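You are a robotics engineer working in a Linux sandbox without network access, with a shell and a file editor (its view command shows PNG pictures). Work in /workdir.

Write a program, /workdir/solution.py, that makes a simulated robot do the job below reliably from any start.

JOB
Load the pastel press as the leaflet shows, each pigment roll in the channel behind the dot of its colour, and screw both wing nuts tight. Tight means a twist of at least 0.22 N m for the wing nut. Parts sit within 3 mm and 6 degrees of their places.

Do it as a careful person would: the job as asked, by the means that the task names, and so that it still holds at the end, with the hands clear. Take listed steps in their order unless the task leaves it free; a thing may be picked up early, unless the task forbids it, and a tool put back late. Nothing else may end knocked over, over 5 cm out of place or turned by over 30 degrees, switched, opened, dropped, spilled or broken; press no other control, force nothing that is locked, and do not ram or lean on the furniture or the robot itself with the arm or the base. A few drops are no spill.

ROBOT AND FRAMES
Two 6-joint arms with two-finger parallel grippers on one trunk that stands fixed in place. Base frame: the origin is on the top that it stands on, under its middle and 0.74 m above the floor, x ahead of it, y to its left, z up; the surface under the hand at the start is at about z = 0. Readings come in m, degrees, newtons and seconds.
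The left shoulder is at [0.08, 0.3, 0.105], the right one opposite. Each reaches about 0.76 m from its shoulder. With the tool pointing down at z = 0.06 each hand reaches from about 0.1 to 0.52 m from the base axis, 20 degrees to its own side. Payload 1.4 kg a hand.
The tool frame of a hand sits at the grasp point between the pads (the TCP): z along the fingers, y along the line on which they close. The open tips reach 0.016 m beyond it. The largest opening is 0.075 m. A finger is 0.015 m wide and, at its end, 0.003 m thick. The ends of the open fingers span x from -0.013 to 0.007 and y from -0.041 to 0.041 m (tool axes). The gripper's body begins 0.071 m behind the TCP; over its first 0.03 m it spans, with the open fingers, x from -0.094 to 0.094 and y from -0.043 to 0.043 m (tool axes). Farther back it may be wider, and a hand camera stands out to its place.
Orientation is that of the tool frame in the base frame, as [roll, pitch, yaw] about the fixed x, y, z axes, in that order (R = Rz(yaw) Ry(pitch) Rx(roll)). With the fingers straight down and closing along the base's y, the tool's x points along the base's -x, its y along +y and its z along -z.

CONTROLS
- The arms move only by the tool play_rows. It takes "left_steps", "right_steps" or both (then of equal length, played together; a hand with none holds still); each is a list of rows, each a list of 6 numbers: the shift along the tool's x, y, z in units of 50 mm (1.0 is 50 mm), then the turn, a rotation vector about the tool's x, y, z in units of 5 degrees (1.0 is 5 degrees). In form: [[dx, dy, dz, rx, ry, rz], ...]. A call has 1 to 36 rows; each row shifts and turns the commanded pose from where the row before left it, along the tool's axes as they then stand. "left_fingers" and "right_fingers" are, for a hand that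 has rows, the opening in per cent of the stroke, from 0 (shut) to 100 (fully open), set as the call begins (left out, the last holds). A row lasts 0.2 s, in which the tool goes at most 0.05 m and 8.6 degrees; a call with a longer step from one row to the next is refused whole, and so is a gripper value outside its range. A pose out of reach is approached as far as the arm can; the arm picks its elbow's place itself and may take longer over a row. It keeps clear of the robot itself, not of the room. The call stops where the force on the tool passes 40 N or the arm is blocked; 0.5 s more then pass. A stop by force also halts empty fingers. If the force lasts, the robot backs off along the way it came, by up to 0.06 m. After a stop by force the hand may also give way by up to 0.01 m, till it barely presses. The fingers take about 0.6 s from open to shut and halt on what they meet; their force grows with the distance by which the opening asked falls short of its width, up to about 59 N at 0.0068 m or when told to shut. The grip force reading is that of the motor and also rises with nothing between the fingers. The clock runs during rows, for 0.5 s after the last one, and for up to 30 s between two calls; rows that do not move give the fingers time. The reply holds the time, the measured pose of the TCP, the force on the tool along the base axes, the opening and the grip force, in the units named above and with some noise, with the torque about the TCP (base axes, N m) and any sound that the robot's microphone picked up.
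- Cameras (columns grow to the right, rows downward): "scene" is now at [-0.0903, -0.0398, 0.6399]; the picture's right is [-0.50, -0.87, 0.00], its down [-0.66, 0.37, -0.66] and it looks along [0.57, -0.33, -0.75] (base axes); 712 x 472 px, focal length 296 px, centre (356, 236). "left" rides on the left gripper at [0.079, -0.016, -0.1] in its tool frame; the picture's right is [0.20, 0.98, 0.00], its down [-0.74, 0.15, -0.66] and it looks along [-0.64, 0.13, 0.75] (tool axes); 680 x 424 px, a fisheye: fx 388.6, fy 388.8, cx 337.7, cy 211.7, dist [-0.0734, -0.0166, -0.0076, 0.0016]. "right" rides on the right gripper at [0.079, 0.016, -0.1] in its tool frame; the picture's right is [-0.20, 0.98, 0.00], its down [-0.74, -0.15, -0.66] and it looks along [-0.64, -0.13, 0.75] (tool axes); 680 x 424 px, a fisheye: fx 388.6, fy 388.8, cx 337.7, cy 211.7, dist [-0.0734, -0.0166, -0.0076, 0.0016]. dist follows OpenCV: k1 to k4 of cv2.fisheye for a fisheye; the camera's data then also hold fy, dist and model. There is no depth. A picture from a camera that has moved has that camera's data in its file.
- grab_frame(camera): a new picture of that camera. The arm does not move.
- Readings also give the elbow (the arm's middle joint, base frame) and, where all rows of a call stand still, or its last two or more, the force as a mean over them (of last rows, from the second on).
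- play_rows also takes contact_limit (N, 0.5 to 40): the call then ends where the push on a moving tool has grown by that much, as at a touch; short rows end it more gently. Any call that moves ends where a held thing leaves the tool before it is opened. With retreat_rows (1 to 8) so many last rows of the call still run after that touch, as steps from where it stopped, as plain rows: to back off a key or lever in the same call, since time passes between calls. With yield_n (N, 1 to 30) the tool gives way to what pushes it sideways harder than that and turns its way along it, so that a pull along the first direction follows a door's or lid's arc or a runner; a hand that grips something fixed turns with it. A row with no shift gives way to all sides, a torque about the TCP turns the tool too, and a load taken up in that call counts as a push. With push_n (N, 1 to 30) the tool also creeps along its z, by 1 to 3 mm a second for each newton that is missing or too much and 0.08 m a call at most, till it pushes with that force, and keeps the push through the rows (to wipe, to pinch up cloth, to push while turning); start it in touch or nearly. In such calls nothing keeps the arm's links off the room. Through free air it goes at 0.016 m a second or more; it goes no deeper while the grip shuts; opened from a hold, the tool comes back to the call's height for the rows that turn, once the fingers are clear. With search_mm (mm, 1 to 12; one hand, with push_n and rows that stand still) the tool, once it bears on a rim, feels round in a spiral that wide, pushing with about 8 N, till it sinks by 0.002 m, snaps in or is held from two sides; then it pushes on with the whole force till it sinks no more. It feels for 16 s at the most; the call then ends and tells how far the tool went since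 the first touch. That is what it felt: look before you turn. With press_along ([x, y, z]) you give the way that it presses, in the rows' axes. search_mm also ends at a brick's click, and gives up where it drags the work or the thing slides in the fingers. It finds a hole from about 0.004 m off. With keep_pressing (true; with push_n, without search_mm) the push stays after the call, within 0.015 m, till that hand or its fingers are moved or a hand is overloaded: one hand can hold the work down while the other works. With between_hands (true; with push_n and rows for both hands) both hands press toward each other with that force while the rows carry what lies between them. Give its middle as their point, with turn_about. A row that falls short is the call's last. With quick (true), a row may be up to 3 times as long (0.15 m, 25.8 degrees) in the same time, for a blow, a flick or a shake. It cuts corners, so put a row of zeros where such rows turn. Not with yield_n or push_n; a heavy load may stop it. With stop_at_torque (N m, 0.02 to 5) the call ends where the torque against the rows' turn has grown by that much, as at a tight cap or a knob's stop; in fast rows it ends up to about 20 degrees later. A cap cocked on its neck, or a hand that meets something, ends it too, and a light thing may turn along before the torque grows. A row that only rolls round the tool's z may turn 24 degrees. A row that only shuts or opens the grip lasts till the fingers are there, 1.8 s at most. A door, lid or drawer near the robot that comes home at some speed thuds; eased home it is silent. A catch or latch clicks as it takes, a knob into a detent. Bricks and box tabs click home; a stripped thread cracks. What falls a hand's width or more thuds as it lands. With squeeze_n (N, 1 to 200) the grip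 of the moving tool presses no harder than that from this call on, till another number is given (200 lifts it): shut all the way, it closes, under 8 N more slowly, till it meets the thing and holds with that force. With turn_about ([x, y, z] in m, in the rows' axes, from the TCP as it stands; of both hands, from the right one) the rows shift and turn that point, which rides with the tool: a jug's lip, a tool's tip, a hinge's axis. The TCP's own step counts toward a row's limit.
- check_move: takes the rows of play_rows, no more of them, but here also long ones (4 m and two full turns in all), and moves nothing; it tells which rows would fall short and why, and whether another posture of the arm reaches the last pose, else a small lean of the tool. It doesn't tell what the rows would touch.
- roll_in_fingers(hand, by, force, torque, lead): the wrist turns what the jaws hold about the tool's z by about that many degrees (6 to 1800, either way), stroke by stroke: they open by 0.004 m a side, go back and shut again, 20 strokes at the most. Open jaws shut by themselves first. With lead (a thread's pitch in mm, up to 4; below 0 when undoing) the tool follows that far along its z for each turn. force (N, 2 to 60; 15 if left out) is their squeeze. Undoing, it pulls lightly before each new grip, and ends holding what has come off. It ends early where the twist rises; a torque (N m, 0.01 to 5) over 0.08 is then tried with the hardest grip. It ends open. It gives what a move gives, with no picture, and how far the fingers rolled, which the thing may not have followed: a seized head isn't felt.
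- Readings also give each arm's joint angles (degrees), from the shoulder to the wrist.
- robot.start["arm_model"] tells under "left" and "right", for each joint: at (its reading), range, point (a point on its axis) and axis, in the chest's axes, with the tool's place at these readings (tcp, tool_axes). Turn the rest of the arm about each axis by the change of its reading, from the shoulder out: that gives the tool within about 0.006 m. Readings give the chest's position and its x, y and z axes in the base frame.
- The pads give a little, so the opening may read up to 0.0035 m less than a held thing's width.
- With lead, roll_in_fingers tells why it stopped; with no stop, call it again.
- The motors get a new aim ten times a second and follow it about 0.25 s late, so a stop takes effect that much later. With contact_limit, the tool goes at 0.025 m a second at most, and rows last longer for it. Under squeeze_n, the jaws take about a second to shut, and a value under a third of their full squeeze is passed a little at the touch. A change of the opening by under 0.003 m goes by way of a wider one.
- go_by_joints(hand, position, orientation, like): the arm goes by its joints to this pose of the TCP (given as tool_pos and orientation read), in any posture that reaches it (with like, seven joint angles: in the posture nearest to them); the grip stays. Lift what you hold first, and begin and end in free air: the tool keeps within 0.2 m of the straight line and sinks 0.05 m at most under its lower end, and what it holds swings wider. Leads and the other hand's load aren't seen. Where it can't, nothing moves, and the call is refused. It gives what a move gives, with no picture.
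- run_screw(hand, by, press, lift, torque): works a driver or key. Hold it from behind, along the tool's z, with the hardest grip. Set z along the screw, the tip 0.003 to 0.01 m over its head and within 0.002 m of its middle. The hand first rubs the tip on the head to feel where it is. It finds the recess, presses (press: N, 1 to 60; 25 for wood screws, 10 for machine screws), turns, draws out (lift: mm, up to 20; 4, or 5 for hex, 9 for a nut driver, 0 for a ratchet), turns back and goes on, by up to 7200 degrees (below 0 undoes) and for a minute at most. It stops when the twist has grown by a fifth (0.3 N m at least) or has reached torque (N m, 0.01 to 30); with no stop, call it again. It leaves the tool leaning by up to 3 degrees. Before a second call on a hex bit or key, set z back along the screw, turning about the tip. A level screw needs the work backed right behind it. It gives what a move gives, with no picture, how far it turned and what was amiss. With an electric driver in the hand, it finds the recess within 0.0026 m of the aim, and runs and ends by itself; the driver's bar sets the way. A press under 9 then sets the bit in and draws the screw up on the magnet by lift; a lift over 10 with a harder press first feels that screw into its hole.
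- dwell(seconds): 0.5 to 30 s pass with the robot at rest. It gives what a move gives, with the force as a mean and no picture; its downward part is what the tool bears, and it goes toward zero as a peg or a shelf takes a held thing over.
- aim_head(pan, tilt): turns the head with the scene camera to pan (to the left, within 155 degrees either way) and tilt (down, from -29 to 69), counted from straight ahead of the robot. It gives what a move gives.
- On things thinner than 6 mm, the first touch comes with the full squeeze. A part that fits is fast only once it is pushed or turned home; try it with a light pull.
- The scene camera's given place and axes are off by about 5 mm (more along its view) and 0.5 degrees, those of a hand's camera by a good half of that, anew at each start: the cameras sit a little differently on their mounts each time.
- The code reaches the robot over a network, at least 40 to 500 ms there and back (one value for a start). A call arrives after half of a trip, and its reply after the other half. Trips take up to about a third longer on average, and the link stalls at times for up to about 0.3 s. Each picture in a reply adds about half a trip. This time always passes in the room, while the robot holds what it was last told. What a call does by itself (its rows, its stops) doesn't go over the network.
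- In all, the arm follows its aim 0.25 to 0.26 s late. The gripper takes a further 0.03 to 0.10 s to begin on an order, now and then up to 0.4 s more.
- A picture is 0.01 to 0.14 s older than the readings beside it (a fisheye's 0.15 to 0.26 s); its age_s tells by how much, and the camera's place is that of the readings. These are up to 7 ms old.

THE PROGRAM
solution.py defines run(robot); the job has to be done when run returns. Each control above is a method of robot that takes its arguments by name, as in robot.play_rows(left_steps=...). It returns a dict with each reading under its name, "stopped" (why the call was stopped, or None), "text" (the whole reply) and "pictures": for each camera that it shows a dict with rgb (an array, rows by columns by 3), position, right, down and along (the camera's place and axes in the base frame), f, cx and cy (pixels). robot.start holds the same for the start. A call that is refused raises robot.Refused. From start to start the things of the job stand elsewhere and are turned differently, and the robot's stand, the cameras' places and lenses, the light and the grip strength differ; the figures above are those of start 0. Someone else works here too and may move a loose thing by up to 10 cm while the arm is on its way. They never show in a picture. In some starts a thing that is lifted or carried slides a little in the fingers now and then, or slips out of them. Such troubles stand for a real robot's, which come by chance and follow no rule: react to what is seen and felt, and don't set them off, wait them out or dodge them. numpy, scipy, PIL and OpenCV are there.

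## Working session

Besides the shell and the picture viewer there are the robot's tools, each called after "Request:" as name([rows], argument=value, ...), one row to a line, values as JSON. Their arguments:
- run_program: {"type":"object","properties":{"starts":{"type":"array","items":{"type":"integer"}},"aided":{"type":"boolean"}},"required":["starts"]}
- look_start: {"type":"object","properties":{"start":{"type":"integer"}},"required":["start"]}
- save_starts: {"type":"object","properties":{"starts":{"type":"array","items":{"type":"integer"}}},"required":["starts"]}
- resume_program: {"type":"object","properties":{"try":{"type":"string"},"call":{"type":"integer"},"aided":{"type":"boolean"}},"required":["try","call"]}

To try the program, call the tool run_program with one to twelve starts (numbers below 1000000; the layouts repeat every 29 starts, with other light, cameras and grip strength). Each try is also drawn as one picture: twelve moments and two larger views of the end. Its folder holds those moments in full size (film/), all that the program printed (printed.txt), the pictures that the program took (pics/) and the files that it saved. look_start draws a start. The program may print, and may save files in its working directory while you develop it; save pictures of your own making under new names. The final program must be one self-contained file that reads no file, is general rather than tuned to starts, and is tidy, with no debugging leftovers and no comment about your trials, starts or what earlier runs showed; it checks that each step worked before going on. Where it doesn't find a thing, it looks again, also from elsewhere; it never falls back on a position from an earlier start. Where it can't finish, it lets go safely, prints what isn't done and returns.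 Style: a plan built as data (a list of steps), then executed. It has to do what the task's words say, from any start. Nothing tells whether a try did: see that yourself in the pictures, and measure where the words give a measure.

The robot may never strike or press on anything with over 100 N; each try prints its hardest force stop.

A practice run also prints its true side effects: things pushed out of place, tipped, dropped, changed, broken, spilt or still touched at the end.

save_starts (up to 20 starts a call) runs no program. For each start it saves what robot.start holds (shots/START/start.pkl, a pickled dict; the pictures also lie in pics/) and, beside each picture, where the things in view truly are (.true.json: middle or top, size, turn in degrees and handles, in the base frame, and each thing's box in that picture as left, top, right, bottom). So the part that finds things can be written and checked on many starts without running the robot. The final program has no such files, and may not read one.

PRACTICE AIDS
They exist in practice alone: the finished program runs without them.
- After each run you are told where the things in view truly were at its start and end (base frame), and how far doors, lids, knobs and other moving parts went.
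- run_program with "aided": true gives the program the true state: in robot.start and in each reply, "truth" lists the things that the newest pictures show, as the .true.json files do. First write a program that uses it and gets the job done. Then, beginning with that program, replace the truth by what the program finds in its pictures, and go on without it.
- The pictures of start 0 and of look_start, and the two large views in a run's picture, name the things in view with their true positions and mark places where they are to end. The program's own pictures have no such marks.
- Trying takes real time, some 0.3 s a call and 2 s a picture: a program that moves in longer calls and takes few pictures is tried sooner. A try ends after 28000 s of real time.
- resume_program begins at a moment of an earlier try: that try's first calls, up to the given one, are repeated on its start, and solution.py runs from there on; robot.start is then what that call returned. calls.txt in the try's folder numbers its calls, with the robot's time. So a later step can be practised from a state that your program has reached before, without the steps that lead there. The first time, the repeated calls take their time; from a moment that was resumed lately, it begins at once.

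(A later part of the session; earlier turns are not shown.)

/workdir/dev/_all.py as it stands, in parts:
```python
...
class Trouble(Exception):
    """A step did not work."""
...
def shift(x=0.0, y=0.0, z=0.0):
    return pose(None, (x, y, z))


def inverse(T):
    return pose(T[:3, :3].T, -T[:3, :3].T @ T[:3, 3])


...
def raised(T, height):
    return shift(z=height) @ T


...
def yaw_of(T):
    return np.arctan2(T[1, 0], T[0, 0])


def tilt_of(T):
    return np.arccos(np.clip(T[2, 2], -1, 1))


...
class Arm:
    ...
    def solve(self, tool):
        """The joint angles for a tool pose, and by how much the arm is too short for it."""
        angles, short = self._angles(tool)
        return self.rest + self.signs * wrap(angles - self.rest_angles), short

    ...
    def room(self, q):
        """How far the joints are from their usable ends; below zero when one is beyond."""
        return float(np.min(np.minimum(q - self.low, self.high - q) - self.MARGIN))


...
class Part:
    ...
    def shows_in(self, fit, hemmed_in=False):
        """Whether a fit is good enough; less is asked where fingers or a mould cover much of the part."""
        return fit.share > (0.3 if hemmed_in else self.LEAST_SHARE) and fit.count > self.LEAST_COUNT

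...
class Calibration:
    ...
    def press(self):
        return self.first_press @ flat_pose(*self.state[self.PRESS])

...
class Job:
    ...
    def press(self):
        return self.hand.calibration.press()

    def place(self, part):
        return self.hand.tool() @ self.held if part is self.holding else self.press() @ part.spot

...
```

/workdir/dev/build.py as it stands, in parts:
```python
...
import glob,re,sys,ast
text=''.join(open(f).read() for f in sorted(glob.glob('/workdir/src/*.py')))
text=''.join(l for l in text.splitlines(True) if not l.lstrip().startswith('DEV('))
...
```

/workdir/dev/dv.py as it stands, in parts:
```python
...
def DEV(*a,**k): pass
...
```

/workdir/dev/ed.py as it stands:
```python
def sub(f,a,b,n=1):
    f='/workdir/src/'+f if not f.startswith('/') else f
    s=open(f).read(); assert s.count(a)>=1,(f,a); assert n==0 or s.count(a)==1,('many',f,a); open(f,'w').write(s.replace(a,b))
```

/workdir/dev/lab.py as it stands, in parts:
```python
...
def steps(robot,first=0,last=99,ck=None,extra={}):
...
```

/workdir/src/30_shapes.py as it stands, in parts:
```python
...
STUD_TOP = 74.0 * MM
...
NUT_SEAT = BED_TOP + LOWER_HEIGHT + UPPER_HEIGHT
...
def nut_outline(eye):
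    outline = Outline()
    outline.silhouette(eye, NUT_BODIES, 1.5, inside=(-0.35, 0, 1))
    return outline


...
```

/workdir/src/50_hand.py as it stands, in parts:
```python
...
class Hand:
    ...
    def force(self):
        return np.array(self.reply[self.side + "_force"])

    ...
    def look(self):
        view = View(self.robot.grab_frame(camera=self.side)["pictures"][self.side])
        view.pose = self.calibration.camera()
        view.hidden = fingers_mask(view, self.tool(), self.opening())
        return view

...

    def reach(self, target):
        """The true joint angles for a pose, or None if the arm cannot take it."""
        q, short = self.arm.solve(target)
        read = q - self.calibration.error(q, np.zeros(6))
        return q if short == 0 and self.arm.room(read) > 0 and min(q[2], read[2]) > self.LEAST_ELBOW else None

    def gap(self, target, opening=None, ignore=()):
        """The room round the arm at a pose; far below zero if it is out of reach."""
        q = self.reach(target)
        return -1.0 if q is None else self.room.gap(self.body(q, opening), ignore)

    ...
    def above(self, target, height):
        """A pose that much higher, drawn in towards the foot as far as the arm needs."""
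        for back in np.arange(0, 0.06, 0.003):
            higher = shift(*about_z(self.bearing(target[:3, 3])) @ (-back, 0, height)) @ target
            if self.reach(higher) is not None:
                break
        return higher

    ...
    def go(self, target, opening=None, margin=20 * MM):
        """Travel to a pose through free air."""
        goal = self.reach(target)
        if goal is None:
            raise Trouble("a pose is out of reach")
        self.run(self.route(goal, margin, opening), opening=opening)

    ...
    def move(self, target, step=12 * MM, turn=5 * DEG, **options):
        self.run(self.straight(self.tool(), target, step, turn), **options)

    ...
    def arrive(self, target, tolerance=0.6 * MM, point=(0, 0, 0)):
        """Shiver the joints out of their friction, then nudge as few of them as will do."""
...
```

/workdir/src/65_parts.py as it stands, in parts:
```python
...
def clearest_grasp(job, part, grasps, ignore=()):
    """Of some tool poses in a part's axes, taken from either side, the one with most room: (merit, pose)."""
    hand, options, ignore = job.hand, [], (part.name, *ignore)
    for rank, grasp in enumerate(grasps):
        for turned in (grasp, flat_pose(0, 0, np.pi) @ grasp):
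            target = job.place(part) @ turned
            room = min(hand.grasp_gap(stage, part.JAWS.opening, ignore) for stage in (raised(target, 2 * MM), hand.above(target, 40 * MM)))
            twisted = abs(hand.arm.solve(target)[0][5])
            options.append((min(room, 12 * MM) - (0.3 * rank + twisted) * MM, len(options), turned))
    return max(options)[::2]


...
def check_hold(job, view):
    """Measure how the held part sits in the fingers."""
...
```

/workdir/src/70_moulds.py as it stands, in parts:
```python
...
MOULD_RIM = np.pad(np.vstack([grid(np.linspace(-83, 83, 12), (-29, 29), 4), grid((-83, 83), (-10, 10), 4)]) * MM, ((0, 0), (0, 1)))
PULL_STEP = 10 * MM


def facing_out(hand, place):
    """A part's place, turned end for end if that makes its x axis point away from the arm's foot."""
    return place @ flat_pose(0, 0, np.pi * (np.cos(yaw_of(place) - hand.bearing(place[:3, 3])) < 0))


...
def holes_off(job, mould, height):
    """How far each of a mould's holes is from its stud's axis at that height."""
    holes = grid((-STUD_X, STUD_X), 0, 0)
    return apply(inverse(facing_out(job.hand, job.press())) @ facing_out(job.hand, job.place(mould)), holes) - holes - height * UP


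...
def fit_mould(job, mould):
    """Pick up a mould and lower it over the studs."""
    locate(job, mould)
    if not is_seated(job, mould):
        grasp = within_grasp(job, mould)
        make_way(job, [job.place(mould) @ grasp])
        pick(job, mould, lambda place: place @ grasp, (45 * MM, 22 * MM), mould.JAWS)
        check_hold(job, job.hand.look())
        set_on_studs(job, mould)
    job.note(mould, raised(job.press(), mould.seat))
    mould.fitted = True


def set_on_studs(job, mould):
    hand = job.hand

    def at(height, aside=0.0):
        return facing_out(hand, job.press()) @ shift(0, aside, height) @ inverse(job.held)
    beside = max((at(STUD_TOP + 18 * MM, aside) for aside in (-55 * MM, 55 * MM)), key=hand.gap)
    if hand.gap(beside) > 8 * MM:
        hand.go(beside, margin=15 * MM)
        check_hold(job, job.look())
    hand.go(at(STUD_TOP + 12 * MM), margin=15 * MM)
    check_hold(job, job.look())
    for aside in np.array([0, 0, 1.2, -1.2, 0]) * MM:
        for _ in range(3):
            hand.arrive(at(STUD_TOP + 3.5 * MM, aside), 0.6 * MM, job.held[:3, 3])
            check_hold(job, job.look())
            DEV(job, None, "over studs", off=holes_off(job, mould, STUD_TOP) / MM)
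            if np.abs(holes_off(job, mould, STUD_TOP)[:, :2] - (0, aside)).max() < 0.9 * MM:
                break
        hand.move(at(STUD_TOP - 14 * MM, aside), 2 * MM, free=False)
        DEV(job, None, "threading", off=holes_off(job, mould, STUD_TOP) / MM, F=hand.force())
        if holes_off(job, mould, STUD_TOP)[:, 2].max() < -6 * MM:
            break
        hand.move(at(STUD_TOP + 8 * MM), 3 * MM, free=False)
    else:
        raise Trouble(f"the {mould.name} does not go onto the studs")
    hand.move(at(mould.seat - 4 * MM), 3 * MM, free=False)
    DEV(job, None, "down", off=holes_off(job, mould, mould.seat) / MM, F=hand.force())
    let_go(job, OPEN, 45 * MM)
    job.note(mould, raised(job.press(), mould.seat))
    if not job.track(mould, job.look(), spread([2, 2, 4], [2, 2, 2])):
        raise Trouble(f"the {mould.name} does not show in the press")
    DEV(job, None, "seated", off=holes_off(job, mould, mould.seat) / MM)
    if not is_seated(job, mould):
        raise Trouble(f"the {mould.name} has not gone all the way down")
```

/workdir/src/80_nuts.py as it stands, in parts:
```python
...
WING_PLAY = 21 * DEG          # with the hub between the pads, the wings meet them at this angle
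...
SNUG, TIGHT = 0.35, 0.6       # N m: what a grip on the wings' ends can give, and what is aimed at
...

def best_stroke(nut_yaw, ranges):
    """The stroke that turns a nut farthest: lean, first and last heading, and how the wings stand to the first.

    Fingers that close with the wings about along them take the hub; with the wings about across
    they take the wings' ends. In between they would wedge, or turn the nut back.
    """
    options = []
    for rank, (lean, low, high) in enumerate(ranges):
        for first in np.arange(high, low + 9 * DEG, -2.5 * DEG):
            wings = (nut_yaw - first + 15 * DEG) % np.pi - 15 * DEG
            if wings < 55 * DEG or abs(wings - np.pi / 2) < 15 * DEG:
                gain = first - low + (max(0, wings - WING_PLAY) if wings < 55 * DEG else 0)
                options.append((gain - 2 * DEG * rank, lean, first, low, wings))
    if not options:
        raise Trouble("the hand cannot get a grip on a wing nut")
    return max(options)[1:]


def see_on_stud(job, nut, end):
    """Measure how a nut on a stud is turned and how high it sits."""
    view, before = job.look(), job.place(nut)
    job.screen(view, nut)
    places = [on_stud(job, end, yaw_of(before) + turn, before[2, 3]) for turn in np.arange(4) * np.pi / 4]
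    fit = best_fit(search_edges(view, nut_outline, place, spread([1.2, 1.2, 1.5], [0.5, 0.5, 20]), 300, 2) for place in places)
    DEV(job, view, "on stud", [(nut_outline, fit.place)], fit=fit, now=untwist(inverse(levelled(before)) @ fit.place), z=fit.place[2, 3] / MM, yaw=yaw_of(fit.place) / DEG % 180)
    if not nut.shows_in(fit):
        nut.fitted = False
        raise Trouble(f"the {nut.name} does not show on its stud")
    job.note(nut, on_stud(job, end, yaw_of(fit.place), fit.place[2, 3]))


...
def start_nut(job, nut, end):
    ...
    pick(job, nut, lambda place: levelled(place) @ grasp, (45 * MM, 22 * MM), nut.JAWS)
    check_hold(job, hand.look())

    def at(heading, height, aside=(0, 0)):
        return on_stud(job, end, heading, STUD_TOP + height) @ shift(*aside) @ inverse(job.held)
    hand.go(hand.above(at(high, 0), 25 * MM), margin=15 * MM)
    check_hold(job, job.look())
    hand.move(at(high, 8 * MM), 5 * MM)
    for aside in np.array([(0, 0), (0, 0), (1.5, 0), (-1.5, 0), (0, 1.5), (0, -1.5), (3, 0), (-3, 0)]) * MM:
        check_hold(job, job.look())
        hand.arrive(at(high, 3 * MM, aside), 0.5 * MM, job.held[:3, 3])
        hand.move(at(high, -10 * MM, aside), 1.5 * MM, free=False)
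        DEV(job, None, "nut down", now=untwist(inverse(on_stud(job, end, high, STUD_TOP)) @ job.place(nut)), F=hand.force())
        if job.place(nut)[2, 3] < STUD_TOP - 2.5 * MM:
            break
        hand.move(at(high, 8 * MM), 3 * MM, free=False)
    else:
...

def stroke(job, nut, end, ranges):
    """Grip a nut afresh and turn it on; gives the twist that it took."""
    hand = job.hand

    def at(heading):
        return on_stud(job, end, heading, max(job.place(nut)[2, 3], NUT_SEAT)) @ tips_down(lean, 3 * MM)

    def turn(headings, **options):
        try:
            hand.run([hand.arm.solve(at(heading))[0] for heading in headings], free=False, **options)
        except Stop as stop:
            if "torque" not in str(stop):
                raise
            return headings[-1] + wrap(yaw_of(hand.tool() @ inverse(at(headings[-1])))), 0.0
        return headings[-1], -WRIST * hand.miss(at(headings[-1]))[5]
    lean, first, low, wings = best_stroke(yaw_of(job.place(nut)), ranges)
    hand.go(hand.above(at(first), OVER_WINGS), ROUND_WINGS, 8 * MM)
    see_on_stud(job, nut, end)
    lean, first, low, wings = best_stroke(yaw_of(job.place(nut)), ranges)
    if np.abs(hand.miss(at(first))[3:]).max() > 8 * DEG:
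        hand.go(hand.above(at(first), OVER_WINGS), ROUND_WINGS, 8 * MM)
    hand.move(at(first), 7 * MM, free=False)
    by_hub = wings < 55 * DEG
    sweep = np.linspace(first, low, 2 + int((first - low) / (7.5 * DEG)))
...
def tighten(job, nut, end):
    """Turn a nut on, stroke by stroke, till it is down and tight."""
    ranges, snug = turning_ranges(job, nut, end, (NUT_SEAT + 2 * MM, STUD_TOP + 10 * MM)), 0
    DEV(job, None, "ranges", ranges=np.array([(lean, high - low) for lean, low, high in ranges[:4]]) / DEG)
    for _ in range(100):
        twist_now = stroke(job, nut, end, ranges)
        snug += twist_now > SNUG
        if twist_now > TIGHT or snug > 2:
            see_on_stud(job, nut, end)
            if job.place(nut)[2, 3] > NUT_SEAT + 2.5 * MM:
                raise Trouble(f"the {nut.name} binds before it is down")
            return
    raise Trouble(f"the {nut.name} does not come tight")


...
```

```bash
cd /workdir; cat > /tmp/e1.py <<'EOF'
from ed import sub
sub('30_shapes.py',"inside=(-0.35, 0, 1)","inside=(-0.2, 0.3, 1)")
f='80_nuts.py'
sub(f,"    if not nut.shows_in(fit):\n        nut.fitted = False","    if fit.share < 0.5:\n        nut.fitted = False")
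sub(f,"def best_stroke(nut_yaw, ranges):","def best_stroke(nut_yaw, ranges, firm):")
sub(f,'''    they take the wings' ends. In between they would wedge, or turn the nut back.
''','''    they take the wings' ends. In between they would wedge, or turn the nut back. A `firm` stroke
    takes the hub if it can, since the fingers slip off the ends as the nut comes tight.
''')
sub(f,'''                gain = first - low + (max(0, wings - WING_PLAY) if wings < 55 * DEG else 0)
                options.append((gain - 2 * DEG * rank, lean, first, low, wings))''','''                gain = first - low + (wings - WING_PLAY if wings < 55 * DEG else 0)
                bonus = np.pi * (firm and wings < 55 * DEG and gain > 12 * DEG)
                options.append((gain + bonus - 2 * DEG * rank, lean, first, low, wings))''')
sub(f,"def stroke(job, nut, end, ranges):","def stroke(job, nut, end, ranges, firm):")
sub(f,"best_stroke(yaw_of(job.place(nut)), ranges)","best_stroke(yaw_of(job.place(nut)), ranges, firm)",0)
sub(f,'''            if "torque" not in str(stop):
                raise
''','''            if "left the tool" in str(stop):
                return low, SNUG
            if "torque" not in str(stop):
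                raise
''')
sub(f,'''        twist_now = stroke(job, nut, end, ranges)
        snug += twist_now > SNUG
        if twist_now > TIGHT or snug > 2:''','''        twist_now = stroke(job, nut, end, ranges, snug > 0 or job.place(nut)[2, 3] < NUT_SEAT + 0.5 * MM)
        snug = snug + 1 if twist_now >= SNUG else 0
        if twist_now > TIGHT or snug > 2:''')
f='50_hand.py'
sub(f,'''    def reach(self, target):
        """The true joint angles for a pose, or None if the arm cannot take it."""''','''    def reach(self, target, grace=0.0):
        """The true joint angles for a pose, or None if they come nearer to their ends than `grace` allows."""''')
sub(f,"self.arm.room(read) > 0 and min(q[2], read[2]) > self.LEAST_ELBOW else None","self.arm.room(read) > -grace and min(q[2], read[2]) > self.LEAST_ELBOW - 3 * grace else None")
sub(f,"        goal = self.reach(target)\n","        goal = self.reach(target, 2.8 * DEG)\n")
sub(f,'''            if self.reach(higher) is not None:
                break
        return higher''','''            if self.reach(higher) is not None:
                return higher
        return raised(target, height)''')
sub('65_parts.py','''            twisted = abs(hand.arm.solve(target)[0][5])
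            options.append((min(room, 12 * MM) - (0.3 * rank + twisted) * MM, len(options), turned))''','''            q = hand.arm.solve(target)[0]
            strain = abs(q[5]) + np.clip(5 - hand.arm.room(q) / DEG, 0, 5) / 2
            options.append((min(room, 12 * MM) - (0.3 * rank + strain) * MM, len(options), turned))''')
f='70_moulds.py'
sub(f,'''        check_hold(job, job.hand.look())
        set_on_studs(job, mould)''','''        set_on_studs(job, mould)''')
s=open('/workdir/src/'+f).read()
a=s.index('def set_on_studs'); b=s.index("    hand.move(at(mould.seat - 4 * MM), 3 * MM, free=False)")
s=s[:a]+'''def set_on_studs(job, mould):
    hand, as_picked = job.hand, job.held

    def at(height, aside=(0, 0)):
        return facing_out(hand, job.press()) @ shift(*aside, height) @ inverse(job.held)

    def measure(view):
        check_hold(job, view)
        if tilt_of(inverse(as_picked) @ job.held) > 5.5 * DEG:
            raise Trouble(f"the {mould.name} has turned in the fingers")
    measure(hand.look())
    beside = max((at(STUD_TOP + 18 * MM, (0, y)) for y in (-55 * MM, 55 * MM)), key=hand.gap)
    if hand.gap(beside) > 8 * MM:
        hand.go(beside, margin=15 * MM)
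        measure(job.look())
    hand.go(at(STUD_TOP + 12 * MM), margin=15 * MM)
    measure(job.look())
    for aside in PECKS:
        for _ in range(3):
            hand.arrive(at(STUD_TOP + 3.5 * MM, aside), 0.6 * MM, job.held[:3, 3])
            measure(job.look())
            DEV(job, None, "over studs", off=holes_off(job, mould, STUD_TOP) / MM)
            if np.abs(holes_off(job, mould, STUD_TOP)[:, :2] - aside).max() < 0.9 * MM:
                break
        hand.move(at(STUD_TOP - 14 * MM, aside), 2 * MM, free=False)
        DEV(job, None, "threading", off=holes_off(job, mould, STUD_TOP) / MM, F=hand.force())
        if holes_off(job, mould, STUD_TOP)[:, 2].max() < -6 * MM:
            break
        hand.move(at(STUD_TOP + 8 * MM), 3 * MM, free=False)
    else:
        raise Trouble(f"the {mould.name} does not go onto the studs")
'''+s[b:]
s=s.replace("PULL_STEP = 10 * MM\n","PULL_STEP = 10 * MM\nPECKS = np.array([(0, 0), (0, 0), (1.4, 0), (-1.4, 0), (0, 1.4), (0, -1.4), (2.6, 0), (-2.6, 0)]) * MM   # where a stud is felt for\n")
open('/workdir/src/'+f,'w').write(s)
sub('80_nuts.py',"for aside in np.array([(0, 0), (0, 0), (1.5, 0), (-1.5, 0), (0, 1.5), (0, -1.5), (3, 0), (-3, 0)]) * MM:","for aside in PECKS:")
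EOF
PYTHONPATH=dev python /tmp/e1.py; cat > solution.py <<'EOF'
import sys; sys.path.insert(0,'/workdir/dev')
from lab import *
@guarded
def run(robot): steps(robot)
EOF
python -c "
import sys; sys.path.insert(0,'dev')
from lab import *"; cat dev/build.py
```

```text
"""concatenate src into solution.py without the DEV lines"""
import glob,re,sys,ast
text=''.join(open(f).read() for f in sorted(glob.glob('/workdir/src/*.py')))
text=''.join(l for l in text.splitlines(True) if not l.lstrip().startswith('DEV('))
text=re.sub(r'\n{4,}','\n\n\n',text).rstrip()+'\n'
ast.parse(text); assert 'DEV' not in text
open(sys.argv[1] if len(sys.argv)>1 else '/workdir/solution.py','w').write(text); print(len(text.splitlines()),'lines')
```

```bash
cd /workdir; python - <<'EOF'
import glob,re,numpy as np
R=[]
for d in sorted(glob.glob('runs/02[67]_start*')):
    last=None
    for l in open(d+'/log.txt'):
        m=re.match(r'(\d+) held (\w+ mould).*share ([\d.]+) n (\d+).*by=\[([^\]]*)\]',l)
        if re.match(r'\d+ at ',l): last=None
        if m and last is None:
            last=1; R.append((m[2][0],)+tuple(np.array(m[5].split(),float)[3:5]))
print([(a,float(b),float(c)) for a,b,c in R])
EOF
cp -r src dev/src_035
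```

```text
[('l', -0.0, 0.2), ('l', -0.2, 0.1), ('l', -0.1, 0.1), ('l', 0.1, 0.1), ('u', 0.2, 0.4), ('l', 0.3, 0.1), ('l', -0.3, 0.3), ('l', -0.2, -0.0), ('l', 0.0, 0.2), ('l', -0.3, 0.2), ('l', -0.5, 0.1), ('l', 0.4, 0.2), ('l', -0.2, 0.2), ('u', 0.3, 0.1), ('l', -0.2, 0.3), ('l', 0.1, 0.0), ('u', 0.4, -0.0), ('l', 0.0, 0.1), ('u', -0.4, -0.2), ('l', 0.4, 0.0), ('l', -0.1, 0.2), ('l', 0.5, 0.3), ('l', -0.3, 0.2), ('l', -0.0, 0.2), ('u', -0.1, -0.0), ('l', -0.1, 0.2), ('u', -0.2, 0.0), ('l', 0.2, 0.0), ('u', -0.0, 0.1), ('l', 0.0, 0.3), ('u', -0.1, -0.2), ('l', -0.1, 0.0), ('u', 0.0, 0.1), ('l', 0.4, 0.1)]
```

Request:
run_program(starts=[212,214,227,219,203,218,228,207,209,216,222,208], aided=true)

```text
start 212: the program ran to its end; ended at 1049 s after 438 calls; force stops 1, the hardest at 40 N; side effects: none; picture: runs/035_start212/film.png
truly, at the start (base frame, m): lower mould middle [0.689, 0.258, 0.017], turned -147.0 degrees; steel-backed upper mould middle [0.752, 0.02, 0.02], turned 149.0 degrees; blue pigment roll middle [0.29, 0.052, 0.026], turned 180.0 degrees; yellow pigment roll middle [0.235, 0.052, 0.026], turned 180.0 degrees; red pigment roll middle [0.345, 0.052, 0.026], turned 180.0 degrees; wing nut middle [0.33, 0.167, 0.023], turned 180.0 degrees; wing nut middle [0.245, 0.167, 0.023], turned 180.0 degrees; leaflet middle [0.556, -0.219, 0.133], turned 172.0 degrees; press bed middle [0.55, 0.093, 0.042], turned 180.0 degrees; press work board middle [0.55, 0.087, 0.011], turned 180.0 degrees
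truly, at the end (base frame, m): lower mould middle [0.551, 0.087, 0.033], turned -180.0 degrees; steel-backed upper mould middle [0.752, 0.056, 0.02], turned 121.0 degrees; blue pigment roll middle [0.585, 0.087, 0.042], turned -180.0 degrees; yellow pigment roll middle [0.551, 0.088, 0.042], turned -180.0 degrees; red pigment roll middle [0.517, 0.088, 0.042], turned -180.0 degrees; wing nut middle [0.33, 0.167, 0.023], turned -180.0 degrees; wing nut middle [0.245, 0.167, 0.023], turned -180.0 degrees; press bed middle [0.55, 0.093, 0.042], turned -180.0 degrees; press work board middle [0.55, 0.087, 0.011], turned -180.0 degrees; leaflet middle [0.556, -0.219, 0.133], turned 172.0 degrees
set the upper mould on the studs: the upper mould is not where it was seen
set the upper mould on the studs: stopped in row 10 (left hand): the force on the tool passed its limit at 40 N (the readings are from after the stop)
set the upper mould on the studs: the upper mould is not where it was seen
set the upper mould on the studs: the upper mould is not where it was seen
set the upper mould on the studs: the fingers did not close on the upper mould
NOT DONE 10 set the upper mould on the studs

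start 214: the program ran to its end; ended at 1664 s after 596 calls; force stops 0; side effects: none; picture: runs/035_start214/film.png
truly, at the start (base frame, m): lower mould middle [0.746, 0.255, 0.017], turned 156.0 degrees; steel-backed upper mould middle [0.797, 0.084, 0.02], turned -55.0 degrees; blue pigment roll middle [0.29, 0.052, 0.026], turned 180.0 degrees; yellow pigment roll middle [0.235, 0.052, 0.026], turned 180.0 degrees; red pigment roll middle [0.345, 0.052, 0.026], turned 180.0 degrees; wing nut middle [0.328, 0.158, 0.023], turned 111.0 degrees; wing nut middle [0.245, 0.167, 0.023], turned 180.0 degrees; leaflet middle [0.629, -0.221, 0.133], turned 169.0 degrees; press bed middle [0.55, 0.093, 0.042], turned 180.0 degrees; press work board middle [0.55, 0.087, 0.011], turned 180.0 degrees
truly, at the end (base frame, m): lower mould middle [0.55, 0.087, 0.033], turned 179.0 degrees; steel-backed upper mould middle [0.55, 0.087, 0.052], turned 0.0 degrees; wing nut middle [0.618, 0.086, 0.074], turned 110.0 degrees; wing nut middle [0.482, 0.088, 0.074], turned 168.0 degrees; press bed middle [0.55, 0.093, 0.042], turned 180.0 degrees; press work board middle [0.55, 0.087, 0.011], turned 180.0 degrees; leaflet middle [0.629, -0.221, 0.133], turned 169.0 degrees
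done, cpu 80

start 227: the program ran to its end; ended at 1892 s after 728 calls; force stops 0; side effects: none; picture: runs/035_start227/film.png
truly, at the start (base frame, m): lower mould middle [0.696, 0.199, 0.019], turned -12.0 degrees; steel-backed upper mould middle [0.754, 0.048, 0.02], turned 11.0 degrees; blue pigment roll middle [0.29, 0.052, 0.026], turned 180.0 degrees; yellow pigment roll middle [0.235, 0.052, 0.026], turned 180.0 degrees; red pigment roll middle [0.345, 0.052, 0.026], turned 180.0 degrees; wing nut middle [0.33, 0.167, 0.023], turned -180.0 degrees; wing nut middle [0.232, 0.177, 0.023], turned 113.0 degrees; press bed middle [0.55, 0.093, 0.042], turned -180.0 degrees; press work board middle [0.55, 0.087, 0.011], turned -180.0 degrees; leaflet middle [0.563, -0.215, 0.133], turned -173.0 degrees
truly, at the end (base frame, m): lower mould middle [0.551, 0.087, 0.033], turned -1.0 degrees; steel-backed upper mould middle [0.55, 0.088, 0.052], turned -1.0 degrees; wing nut middle [0.618, 0.087, 0.074], turned 129.0 degrees; wing nut middle [0.482, 0.088, 0.074], turned 123.0 degrees; press bed middle [0.55, 0.093, 0.042], turned 179.0 degrees; press work board middle [0.55, 0.087, 0.011], turned 180.0 degrees; leaflet middle [0.563, -0.215, 0.133], turned -173.0 degrees
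set the lower mould on the studs: stopped in row 11 (left hand): the held thing left the tool
done, cpu 119

start 219: the program ran to its end; ended at 1106 s after 443 calls; force stops 0; side effects: none; picture: runs/035_start219/film.png
truly, at the start (base frame, m): lower mould middle [0.803, 0.146, 0.019], turned -108.0 degrees; steel-backed upper mould middle [0.682, 0.032, 0.02], turned -82.0 degrees; blue pigment roll middle [0.19, 0.052, 0.026], turned 180.0 degrees; yellow pigment roll middle [0.135, 0.052, 0.026], turned 180.0 degrees; red pigment roll middle [0.245, 0.052, 0.026], turned 180.0 degrees; wing nut middle [0.22, 0.152, 0.023], turned 15.0 degrees; wing nut middle [0.139, 0.148, 0.023], turned -82.0 degrees; press bed middle [0.45, 0.093, 0.042], turned -180.0 degrees; press work board middle [0.45, 0.087, 0.011], turned -180.0 degrees; leaflet middle [0.542, -0.217, 0.133], turned -176.0 degrees
truly, at the end (base frame, m): lower mould middle [0.45, 0.088, 0.033], turned 179.0 degrees; steel-backed upper mould middle [0.45, 0.088, 0.052], turned -1.0 degrees; wing nut middle [0.518, 0.087, 0.074], turned -53.0 degrees; wing nut middle [0.139, 0.148, 0.023], turned -82.0 degrees; leaflet middle [0.542, -0.217, 0.133], turned -176.0 degrees; press bed middle [0.45, 0.093, 0.042], turned 179.0 degrees; press work board middle [0.45, 0.087, 0.011], turned 180.0 degrees
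set the upper mould on the studs: the fingers did not close on the upper mould
screw the near wing nut tight: the second wing nut is not where it was seen
screw the near wing nut tight: the fingers did not close on the second wing nut
while drawing back: stopped in row 4 (left hand): the arm was blocked (arm near the robot's body)
screw the near wing nut tight: the fingers did not close on the second wing nut
screw the near wing nut tight: the fingers did not close on the second wing nut
screw the near wing nut tight: the fingers did not close on the second wing nut
NOT DONE 12 screw the near wing nut tight

start 203: the program ran to its end; ended at 1471 s after 538 calls; force stops 0; side effects: none; picture: runs/035_start203/film.png
truly, at the start (base frame, m): lower mould middle [0.793, -0.362, 0.016], turned -52.0 degrees; steel-backed upper mould middle [0.612, -0.497, 0.02], turned -109.0 degrees; blue pigment roll middle [0.313, -0.168, 0.026], turned 135.0 degrees; yellow pigment roll middle [0.274, -0.129, 0.026], turned 135.0 degrees; red pigment roll middle [0.351, -0.207, 0.026], turned 135.0 degrees; wing nut middle [0.422, -0.115, 0.023], turned 135.0 degrees; wing nut middle [0.343, -0.046, 0.023], turned 70.0 degrees; press work board middle [0.521, -0.327, 0.011], turned 135.0 degrees; press bed middle [0.525, -0.323, 0.042], turned 135.0 degrees; leaflet middle [0.266, -0.52, 0.133], turned 143.0 degrees
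truly, at the end (base frame, m): lower mould middle [0.521, -0.327, 0.033], turned -46.0 degrees; steel-backed upper mould middle [0.522, -0.327, 0.052], turned 134.0 degrees; wing nut middle [0.569, -0.376, 0.074], turned 145.0 degrees; wing nut middle [0.473, -0.278, 0.074], turned -35.0 degrees; press bed middle [0.525, -0.323, 0.042], turned 134.0 degrees; press work board middle [0.521, -0.327, 0.011], turned 135.0 degrees; leaflet middle [0.238, -0.556, 0.133], turned 141.0 degrees
set the lower mould on the studs: the lower mould is not where it was seen
done, cpu 84

start 218: the program ran to its end; ended at 515 s after 229 calls; force stops 0; side effects: none; picture: runs/035_start218/film.png
truly, at the start (base frame, m): lower mould middle [0.761, -0.409, 0.019], turned 74.0 degrees; steel-backed upper mould middle [0.61, -0.61, 0.02], turned -132.0 degrees; blue pigment roll middle [0.313, -0.168, 0.026], turned 135.0 degrees; yellow pigment roll middle [0.274, -0.129, 0.026], turned 135.0 degrees; red pigment roll middle [0.347, -0.171, 0.026], turned -138.0 degrees; wing nut middle [0.426, -0.094, 0.023], turned -26.0 degrees; wing nut middle [0.362, -0.055, 0.023], turned 135.0 degrees; press work board middle [0.521, -0.327, 0.011], turned 135.0 degrees; press bed middle [0.525, -0.323, 0.042], turned 135.0 degrees; leaflet middle [0.277, -0.504, 0.133], turned 131.0 degrees
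truly, at the end (base frame, m): lower mould middle [0.522, -0.327, 0.033], turned -45.0 degrees; steel-backed upper mould middle [0.6, -0.622, 0.02], turned -170.0 degrees; blue pigment roll middle [0.546, -0.351, 0.042], turned 135.0 degrees; yellow pigment roll middle [0.521, -0.328, 0.042], turned 135.0 degrees; red pigment roll middle [0.498, -0.303, 0.042], turned 135.0 degrees; wing nut middle [0.426, -0.094, 0.023], turned -26.0 degrees; wing nut middle [0.362, -0.055, 0.023], turned 135.0 degrees; leaflet middle [0.258, -0.54, 0.133], turned 140.0 degrees; press bed middle [0.525, -0.323, 0.042], turned 135.0 degrees; press work board middle [0.521, -0.327, 0.011], turned 135.0 degrees
lay the second roll: the fingers did not close on the yellow roll
set the upper mould on the studs: there is no clear way for the arm
set the upper mould on the studs: there is no clear way for the arm
set the upper mould on the studs: there is no clear way for the arm
set the upper mould on the studs: there is no clear way for the arm
set the upper mould on the studs: there is no clear way for the arm
NOT DONE 10 set the upper mould on the studs

start 228: the program ran to its end; ended at 976 s after 396 calls; force stops 0; side effects: none; picture: runs/035_start228/film.png
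truly, at the start (base frame, m): lower mould middle [0.753, 0.208, 0.019], turned -179.0 degrees; steel-backed upper mould middle [0.708, 0.008, 0.02], turned 35.0 degrees; blue pigment roll middle [0.19, 0.052, 0.026], turned 180.0 degrees; yellow pigment roll middle [0.135, 0.052, 0.026], turned 180.0 degrees; red pigment roll middle [0.245, 0.052, 0.026], turned 180.0 degrees; wing nut middle [0.23, 0.167, 0.023], turned -180.0 degrees; wing nut middle [0.144, 0.184, 0.023], turned 148.0 degrees; leaflet middle [0.554, -0.202, 0.133], turned 176.0 degrees; press bed middle [0.45, 0.093, 0.042], turned -180.0 degrees; press work board middle [0.45, 0.087, 0.011], turned -180.0 degrees
truly, at the end (base frame, m): lower mould middle [0.45, 0.088, 0.033], turned 180.0 degrees; steel-backed upper mould middle [0.45, 0.088, 0.052], turned 0.0 degrees; wing nut middle [0.518, 0.087, 0.074], turned 161.0 degrees; wing nut middle [0.144, 0.184, 0.023], turned 148.0 degrees; leaflet middle [0.554, -0.202, 0.133], turned 176.0 degrees; press work board middle [0.45, 0.087, 0.011], turned 180.0 degrees; press bed middle [0.45, 0.093, 0.042], turned 180.0 degrees
screw the near wing nut tight: the fingers did not close on the second wing nut
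screw the near wing nut tight: the fingers did not close on the second wing nut
screw the near wing nut tight: the second wing nut is not where it was seen
screw the near wing nut tight: the fingers did not close on the second wing nut
screw the near wing nut tight: the fingers did not close on the second wing nut
NOT DONE 12 screw the near wing nut tight

start 207: the program ran to its end; ended at 1324 s after 406 calls; force stops 0; side effects: none; picture: runs/035_start207/film.png
truly, at the start (base frame, m): lower mould middle [0.634, -0.453, 0.019], turned 49.0 degrees; steel-backed upper mould middle [0.605, -0.188, 0.019], turned -165.0 degrees; blue pigment roll middle [0.242, -0.098, 0.026], turned 135.0 degrees; yellow pigment roll middle [0.203, -0.059, 0.026], turned 135.0 degrees; red pigment roll middle [0.281, -0.136, 0.026], turned 135.0 degrees; wing nut middle [0.351, -0.045, 0.023], turned 135.0 degrees; wing nut middle [0.291, 0.016, 0.023], turned 135.0 degrees; press bed middle [0.455, -0.252, 0.042], turned 135.0 degrees; press work board middle [0.45, -0.257, 0.011], turned 135.0 degrees; leaflet middle [0.289, -0.535, 0.133], turned 122.0 degrees
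truly, at the end (base frame, m): lower mould middle [0.45, -0.257, 0.033], turned -45.0 degrees; steel-backed upper mould middle [0.45, -0.256, 0.052], turned 134.0 degrees; wing nut middle [0.403, -0.208, 0.074], turned 172.0 degrees; wing nut middle [0.498, -0.305, 0.074], turned 31.0 degrees; press bed middle [0.455, -0.252, 0.042], turned 134.0 degrees; press work board middle [0.45, -0.257, 0.011], turned 135.0 degrees; leaflet middle [0.264, -0.558, 0.133], turned 130.0 degrees
done, cpu 62

start 209: the program ran to its end; ended at 170 s after 72 calls; force stops 4, the hardest at 40 N; side effects: none; picture: runs/035_start209/film.png
truly, at the start (base frame, m): lower mould middle [0.767, -0.455, 0.019], turned -83.0 degrees; steel-backed upper mould middle [0.552, -0.519, 0.02], turned 159.0 degrees; blue pigment roll middle [0.242, -0.168, 0.026], turned 135.0 degrees; yellow pigment roll middle [0.203, -0.129, 0.026], turned 135.0 degrees; red pigment roll middle [0.281, -0.207, 0.026], turned 135.0 degrees; wing nut middle [0.351, -0.115, 0.023], turned 135.0 degrees; wing nut middle [0.29, -0.035, 0.023], turned -29.0 degrees; press bed middle [0.455, -0.323, 0.042], turned 135.0 degrees; press work board middle [0.45, -0.327, 0.011], turned 135.0 degrees; leaflet middle [0.242, -0.561, 0.133], turned 138.0 degrees
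truly, at the end (base frame, m): lower mould middle [0.773, -0.451, 0.019], turned -93.0 degrees; steel-backed upper mould middle [0.552, -0.519, 0.02], turned 159.0 degrees; blue pigment roll middle [0.242, -0.168, 0.026], turned 135.0 degrees; yellow pigment roll middle [0.203, -0.129, 0.026], turned 135.0 degrees; red pigment roll middle [0.281, -0.207, 0.026], turned 135.0 degrees; wing nut middle [0.351, -0.115, 0.023], turned 135.0 degrees; wing nut middle [0.29, -0.035, 0.023], turned -29.0 degrees; press bed middle [0.455, -0.323, 0.042], turned 135.0 degrees; press work board middle [0.45, -0.327, 0.011], turned 135.0 degrees
set the lower mould on the studs: the lower mould is not where it was seen
while drawing back: stopped in row 2 (right hand): the force on the tool passed its limit at 40 N (the readings are from after the stop)
set the lower mould on the studs: stopped in row 5 (right hand): the force on the tool passed its limit at 40 N (the readings are from after the stop)
while drawing back: stopped in row 14 (right hand): the force on the tool passed its limit at 40 N (the readings are from after the stop)
set the lower mould on the studs: the lower mould is not where it was seen
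set the lower mould on the studs: stopped in row 3 (right hand): the force on the tool passed its limit at 40 N (the readings are from after the stop)
set the lower mould on the studs: stopped in row 1 (right hand): the arm was blocked
NOT DONE 5 set the lower mould on the studs

start 216: the program ran to its end; ended at 1658 s after 602 calls; force stops 0; side effects: none; picture: runs/035_start216/film.png
truly, at the start (base frame, m): lower mould middle [0.645, -0.492, 0.019], turned 112.0 degrees; steel-backed upper mould middle [0.734, -0.618, 0.02], turned 52.0 degrees; blue pigment roll middle [0.313, -0.168, 0.026], turned 135.0 degrees; yellow pigment roll middle [0.274, -0.129, 0.026], turned 135.0 degrees; red pigment roll middle [0.374, -0.295, 0.018], turned 116.0 degrees; wing nut middle [0.422, -0.115, 0.023], turned 135.0 degrees; wing nut middle [0.375, -0.069, 0.023], turned -81.0 degrees; press work board middle [0.521, -0.327, 0.011], turned 135.0 degrees; press bed middle [0.525, -0.323, 0.042], turned 135.0 degrees; leaflet middle [0.286, -0.531, 0.133], turned 136.0 degrees
truly, at the end (base frame, m): lower mould middle [0.522, -0.327, 0.033], turned 134.0 degrees; steel-backed upper mould middle [0.522, -0.326, 0.052], turned -46.0 degrees; wing nut middle [0.569, -0.375, 0.074], turned 150.0 degrees; wing nut middle [0.474, -0.278, 0.074], turned 143.0 degrees; press bed middle [0.526, -0.322, 0.042], turned 134.0 degrees; press work board middle [0.522, -0.327, 0.011], turned 135.0 degrees; leaflet middle [0.271, -0.555, 0.133], turned 143.0 degrees
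done, cpu 78

start 222: the program ran to its end; ended at 548 s after 240 calls; force stops 3, the hardest at 40 N; side effects: none; picture: runs/035_start222/film.png
truly, at the start (base frame, m): lower mould middle [0.723, 0.232, 0.019], turned 135.0 degrees; steel-backed upper mould middle [0.698, -0.031, 0.02], turned 13.0 degrees; blue pigment roll middle [0.19, 0.063, 0.026], turned 180.0 degrees; yellow pigment roll middle [0.135, 0.067, 0.026], turned 180.0 degrees; red pigment roll middle [0.244, 0.059, 0.026], turned -180.0 degrees; wing nut middle [0.23, 0.167, 0.023], turned 180.0 degrees; wing nut middle [0.145, 0.167, 0.023], turned 180.0 degrees; press bed middle [0.45, 0.093, 0.042], turned 180.0 degrees; press work board middle [0.45, 0.087, 0.011], turned 180.0 degrees; leaflet middle [0.254, -0.111, 0.14], turned 174.0 degrees
truly, at the end (base frame, m): lower mould middle [0.45, 0.088, 0.033], turned 180.0 degrees; steel-backed upper mould middle [0.707, -0.039, 0.02], turned -3.0 degrees; blue pigment roll middle [0.483, 0.088, 0.042], turned 180.0 degrees; yellow pigment roll middle [0.45, 0.088, 0.042], turned 180.0 degrees; red pigment roll middle [0.416, 0.088, 0.042], turned 180.0 degrees; wing nut middle [0.23, 0.168, 0.023], turned 180.0 degrees; wing nut middle [0.145, 0.168, 0.023], turned 180.0 degrees; leaflet middle [0.254, -0.112, 0.14], turned 175.0 degrees; press work board middle [0.45, 0.087, 0.011], turned 180.0 degrees; press bed middle [0.45, 0.094, 0.042], turned 180.0 degrees
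set the upper mould on the studs: the fingers did not close on the upper mould
set the upper mould on the studs: the upper mould is not where it was seen
set the upper mould on the studs: stopped in row 4 (left hand): the force on the tool passed its limit at 40 N (the readings are from after the stop)
set the upper mould on the studs: stopped in row 10 (left hand): the force on the tool passed its limit at 40 N (the readings are from after the stop)
set the upper mould on the studs: stopped in row 10 (left hand): the force on the tool passed its limit at 40 N (the readings are from after the stop)
NOT DONE 10 set the upper mould on the studs

start 208: the program ran to its end; ended at 1210 s after 422 calls; force stops 0; side effects: none; picture: runs/035_start208/film.png
truly, at the start (base frame, m): lower mould middle [0.771, -0.375, 0.019], turned -57.0 degrees; steel-backed upper mould middle [0.598, -0.501, 0.02], turned 25.0 degrees; blue pigment roll middle [0.242, -0.098, 0.026], turned 135.0 degrees; yellow pigment roll middle [0.203, -0.059, 0.026], turned 135.0 degrees; red pigment roll middle [0.281, -0.136, 0.026], turned 135.0 degrees; wing nut middle [0.337, -0.045, 0.023], turned 153.0 degrees; wing nut middle [0.274, 0.011, 0.023], turned -84.0 degrees; press bed middle [0.455, -0.252, 0.042], turned 135.0 degrees; press work board middle [0.45, -0.257, 0.011], turned 135.0 degrees; leaflet middle [0.275, -0.504, 0.133], turned 128.0 degrees
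truly, at the end (base frame, m): lower mould middle [0.45, -0.257, 0.033], turned -46.0 degrees; steel-backed upper mould middle [0.451, -0.257, 0.052], turned -45.0 degrees; wing nut middle [0.498, -0.305, 0.074], turned 146.0 degrees; wing nut middle [0.403, -0.208, 0.074], turned 166.0 degrees; press bed middle [0.455, -0.252, 0.042], turned 134.0 degrees; press work board middle [0.45, -0.257, 0.011], turned 135.0 degrees; leaflet middle [0.254, -0.54, 0.133], turned 137.0 degrees
set the lower mould on the studs: stopped in row 8 (right hand): the held thing left the tool
set the upper mould on the studs: the upper mould has turned in the fingers
done, cpu 64
```

```bash
cd /workdir; rm -rf ck035; cp -r ck ck035; cd dev; python bias.py '035_start*'; cd ..; for s in 203 207 208 212 214 216 218 219 222 227 228; do echo $s thr $(grep -c " threading" runs/035_start$s/log.txt) nutdown $(grep -c "nut down" runs/035_start$s/log.txt) pulls $(grep -c " pulled" runs/035_start$s/log.txt) carry $(grep -c " carried" runs/035_start$s/log.txt) strokes $(grep -c " stroke" runs/035_start$s/log.txt); done; grep -v " fix " runs/035_start209/log.txt | sed -n '/STEP 5/,$p' | cut -c1-220
```

```text
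lower
  035 203 0 2 [ 0.4 -0.6  0.1 -0. ];  035 207 4 3 [0.4 0.2 0.  0.1];  035 208 5 2 [0.2 0.1 0.1 0.1];  035 212 9 2 [ 0.3  0.3 -0.1  0. ];  035 214 11 2 [-0.1  0.  -0.2  0. ];  035 216 13 2 [ 0.2 -0.3 -0.3 -0.1];  035 218 15 3 [ 0.5 -0.3  0.3 -0.1];  035 219 16 2 [-0.8  0.  -0.6 -0.1];  035 222 19 3 [-0.5  0.6 -0.4 -0.2];  035 227 24 3 [ 0.3 -0.3  0.  -0.4];  035 228 25 2 [-0.2 -0.5 -0.1 -0.3];
  mean [ 0.08 -0.07 -0.11 -0.09] sd [0.4  0.34 0.25 0.16]
upper
  035 203 0 2 [0.1 0.1 0.3 0. ];  035 207 4 3 [-0.6  0.3  0.3  0.1];  035 208 5 2 [-0.4  0.3  0.8  0.2];  035 214 11 2 [-1.2 -0.6 -0.3 -0.2];  035 216 13 3 [-0.4  0.2  0.6 -0.1];  035 219 16 2 [-0.8  0.   0.2 -0.1];  035 227 24 2 [-0.9  0.1 -0.2 -0.1];  035 228 25 2 [-0.4  0.5  0.8 -0.2];
  mean [-0.57  0.12  0.32 -0.04] sd [0.38 0.3  0.38 0.11]
first
  035 203 0 1 [-0.2 -0.1  0.6  0.4];  035 207 4 1 [-0.4 -0.1  0.2 -0.5];  035 208 5 1 [ 0.1 -0.5  0.4  0. ];  035 214 11 1 [ 0.5 -0.2  0.1 -0.1];  035 216 13 1 [-1.  -0.4  0.8  0.1];  035 219 16 2 [ 0.2  0.2 -0.7  0.1];  035 227 24 1 [-0.6  0.   1.6 -0.4];  035 228 25 1 [ 0.4  0.6 -0.3 -0.3];
  mean [-0.12 -0.05  0.33 -0.11] sd [0.46 0.33 0.64 0.28]
second
  035 203 0 1 [ 1.1 -0.7 -0.1  0. ];  035 207 4 1 [-0.4 -0.9 -0.1  0.1];  035 208 5 1 [-0.2 -0.6 -0.5  0.2];  035 214 11 1 [-0.3 -0.2  0.2  0.5];  035 216 13 1 [ 0.9 -0.6 -0.3 -0.6];  035 227 24 3 [-1.3 -0.1  0.6 -0.1];
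  mean [-0.02 -0.5  -0.02  0.03] sd [0.81 0.27 0.36 0.33]
203 thr 2 nutdown 2 pulls 4 carry 2 strokes 32
207 thr 2 nutdown 2 pulls 1 carry 1 strokes 26
208 thr 2 nutdown 2 pulls 1 carry 1 strokes 26
212 thr 1 nutdown 0 pulls 15 carry 0 strokes 0
214 thr 2 nutdown 2 pulls 3 carry 2 strokes 54
216 thr 2 nutdown 2 pulls 2 carry 2 strokes 50
218 thr 1 nutdown 0 pulls 2 carry 1 strokes 0
219 thr 2 nutdown 2 pulls 2 carry 2 strokes 18
222 thr 1 nutdown 0 pulls 0 carry 1 strokes 0
227 thr 2 nutdown 4 pulls 9 carry 2 strokes 49
228 thr 2 nutdown 1 pulls 2 carry 2 strokes 18
STEP 5 set the lower mould on the studs cpu 15
36 track lower mould share 0.84 n 235 by=[ 4.4 -1.9 14.1 -0.1 -0.8  1.3] true=[ -8.8  -1.6 -13. ]
36 pull plan seen=17. solved=1. hook=[-34. -18.  18.] axes=[ 0. 55.  0.] steps=6.
38 track lower mould share 0.31 n 200 by=[ 6.4  6.   4.3 -2.5  6.5  7.2] true=[-16.    5.  -17.4]
38 TROUBLE why=set the lower mould on the studs: the lower mould is not where it was seen @ fit_mould>within_grasp>pull_closer>close_in
   STOP 39 stopped in row 2 (right hand): the force on the tool passed its limit at 40 N (the readings are from after the stop); the commanded pose is now the measured one
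39 TROUBLE why=recover: stopped in row 2 (right hand): the force on the tool passed its limit at 40 N (the readings are from after the stop) @ recover>let_go>run>_play>_take
42 track lower mould share 0.80 n 176 by=[ 2.1 11.9  1.7  0.6 -0.2 -5.7] true=[-18.7   1.1 -14.9]
42 pull plan seen=19. solved=1. hook=[-34. -18.  18.] axes=[  0.  55. -20.] steps=8.
44 track lower mould share 0.80 n 274 by=[-2.  -8.  -9.  -1.2  0.3  0.1] true=[-11.2  -0.7  -5.7]
44 pull plan seen=18. solved=1. hook=[-34. -18.  18.] axes=[ 0. 55.  0.] steps=7.
46 track lower mould share 0.80 n 281 by=[ 0.9  4.   0.3 -0.2 -0.1  0.1] true=[-15.3   0.1  -6.1]
48 track lower mould share 0.74 n 244 by=[-0.3  0.5 -0.6  0.2 -0.1  0. ] true=[-15.8  -0.3  -5.4]
   STOP 49 stopped in row 5 (right hand): the force on the tool passed its limit at 40 N (the readings are from after the stop); the commanded pose is now the measured one
49 TROUBLE why=set the lower mould on the studs: stopped in row 5 (right hand): the force on the tool passed its limit at 40 N (the readings are  @ fit_mould>within_grasp>pull_closer>arrive>_play>_take
   STOP 50 stopped in row 14 (right hand): the force on the tool passed its limit at 40 N (the readings are from after the stop); the commanded pose is now the measured one
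50 TROUBLE why=recover: stopped in row 14 (right hand): the force on the tool passed its limit at 40 N (the readings are from after the stop) @ recover>let_go>run>_play>_take
53 track lower mould share 0.06 n 229 by=[ 0.2  2.   0.3  0.  -0.4 -0.2] true=[-15.8  -0.2  -5.8]
55 survey
55 found lower mould share 0.72 n 142 true=[ 1.1 -1.3  1.9]
57 track lower mould share 0.78 n 208 by=[-1.5 -3.   2.6 -0.   0.2 -0.3] true=[-1.9  0.1 -0.7]
57 pull plan seen=18. solved=1. hook=[-34. -18.  18.] axes=[ 0. 55.  0.] steps=7.
59 track lower mould share 0.02 n 233 by=[ 0.4 -1.4 -0.4  0.2  0.5 -1.3] true=[-0.5  0.6 -0.3]
59 TROUBLE why=set the lower mould on the studs: the lower mould is not where it was seen @ fit_mould>within_grasp>pull_closer>close_in
62 track lower mould share 0.86 n 224 by=[ -4.2  -2.1 -15.3  -2.1   0.5  -0.7] true=[-0.3 -3.1 14.6]
62 pull plan seen=19. solved=1. hook=[-34. -18.  18.] axes=[  0.  50. -35.] steps=8.
64 track lower mould share 0.86 n 275 by=[ 3.3  7.7 12.2  1.4 -0.4 -0.6] true=[-8.   0.4  2.7]
64 pull plan seen=19. solved=1. hook=[-34. -18.  18.] axes=[ 0. 55.  0.] steps=8.
66 track lower mould share 0.81 n 294 by=[-0.5  4.1  3.3  0.3 -0.1  0.2] true=[-12.1   0.1  -0.6]
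68 track lower mould share 0.71 n 247 by=[-0.3  1.5 -1.1  0.   0.   0. ] true=[-13.6  -0.2   0.5]
   STOP 69 stopped in row 3 (right hand): the force on the tool passed its limit at 40 N (the readings are from after the stop); the commanded pose is now the measured one
69 TROUBLE why=set the lower mould on the studs: stopped in row 3 (right hand): the force on the tool passed its limit at 40 N (the readings are  @ fit_mould>within_grasp>pull_closer>arrive>_play>_take
   STOP 71 stopped in row 1 (right hand): the arm was blocked; the commanded pose is now the measured one
71 TROUBLE why=set the lower mould on the studs: stopped in row 1 (right hand): the arm was blocked @ fit_mould>locate>look_at>go>run>_play>_take
```

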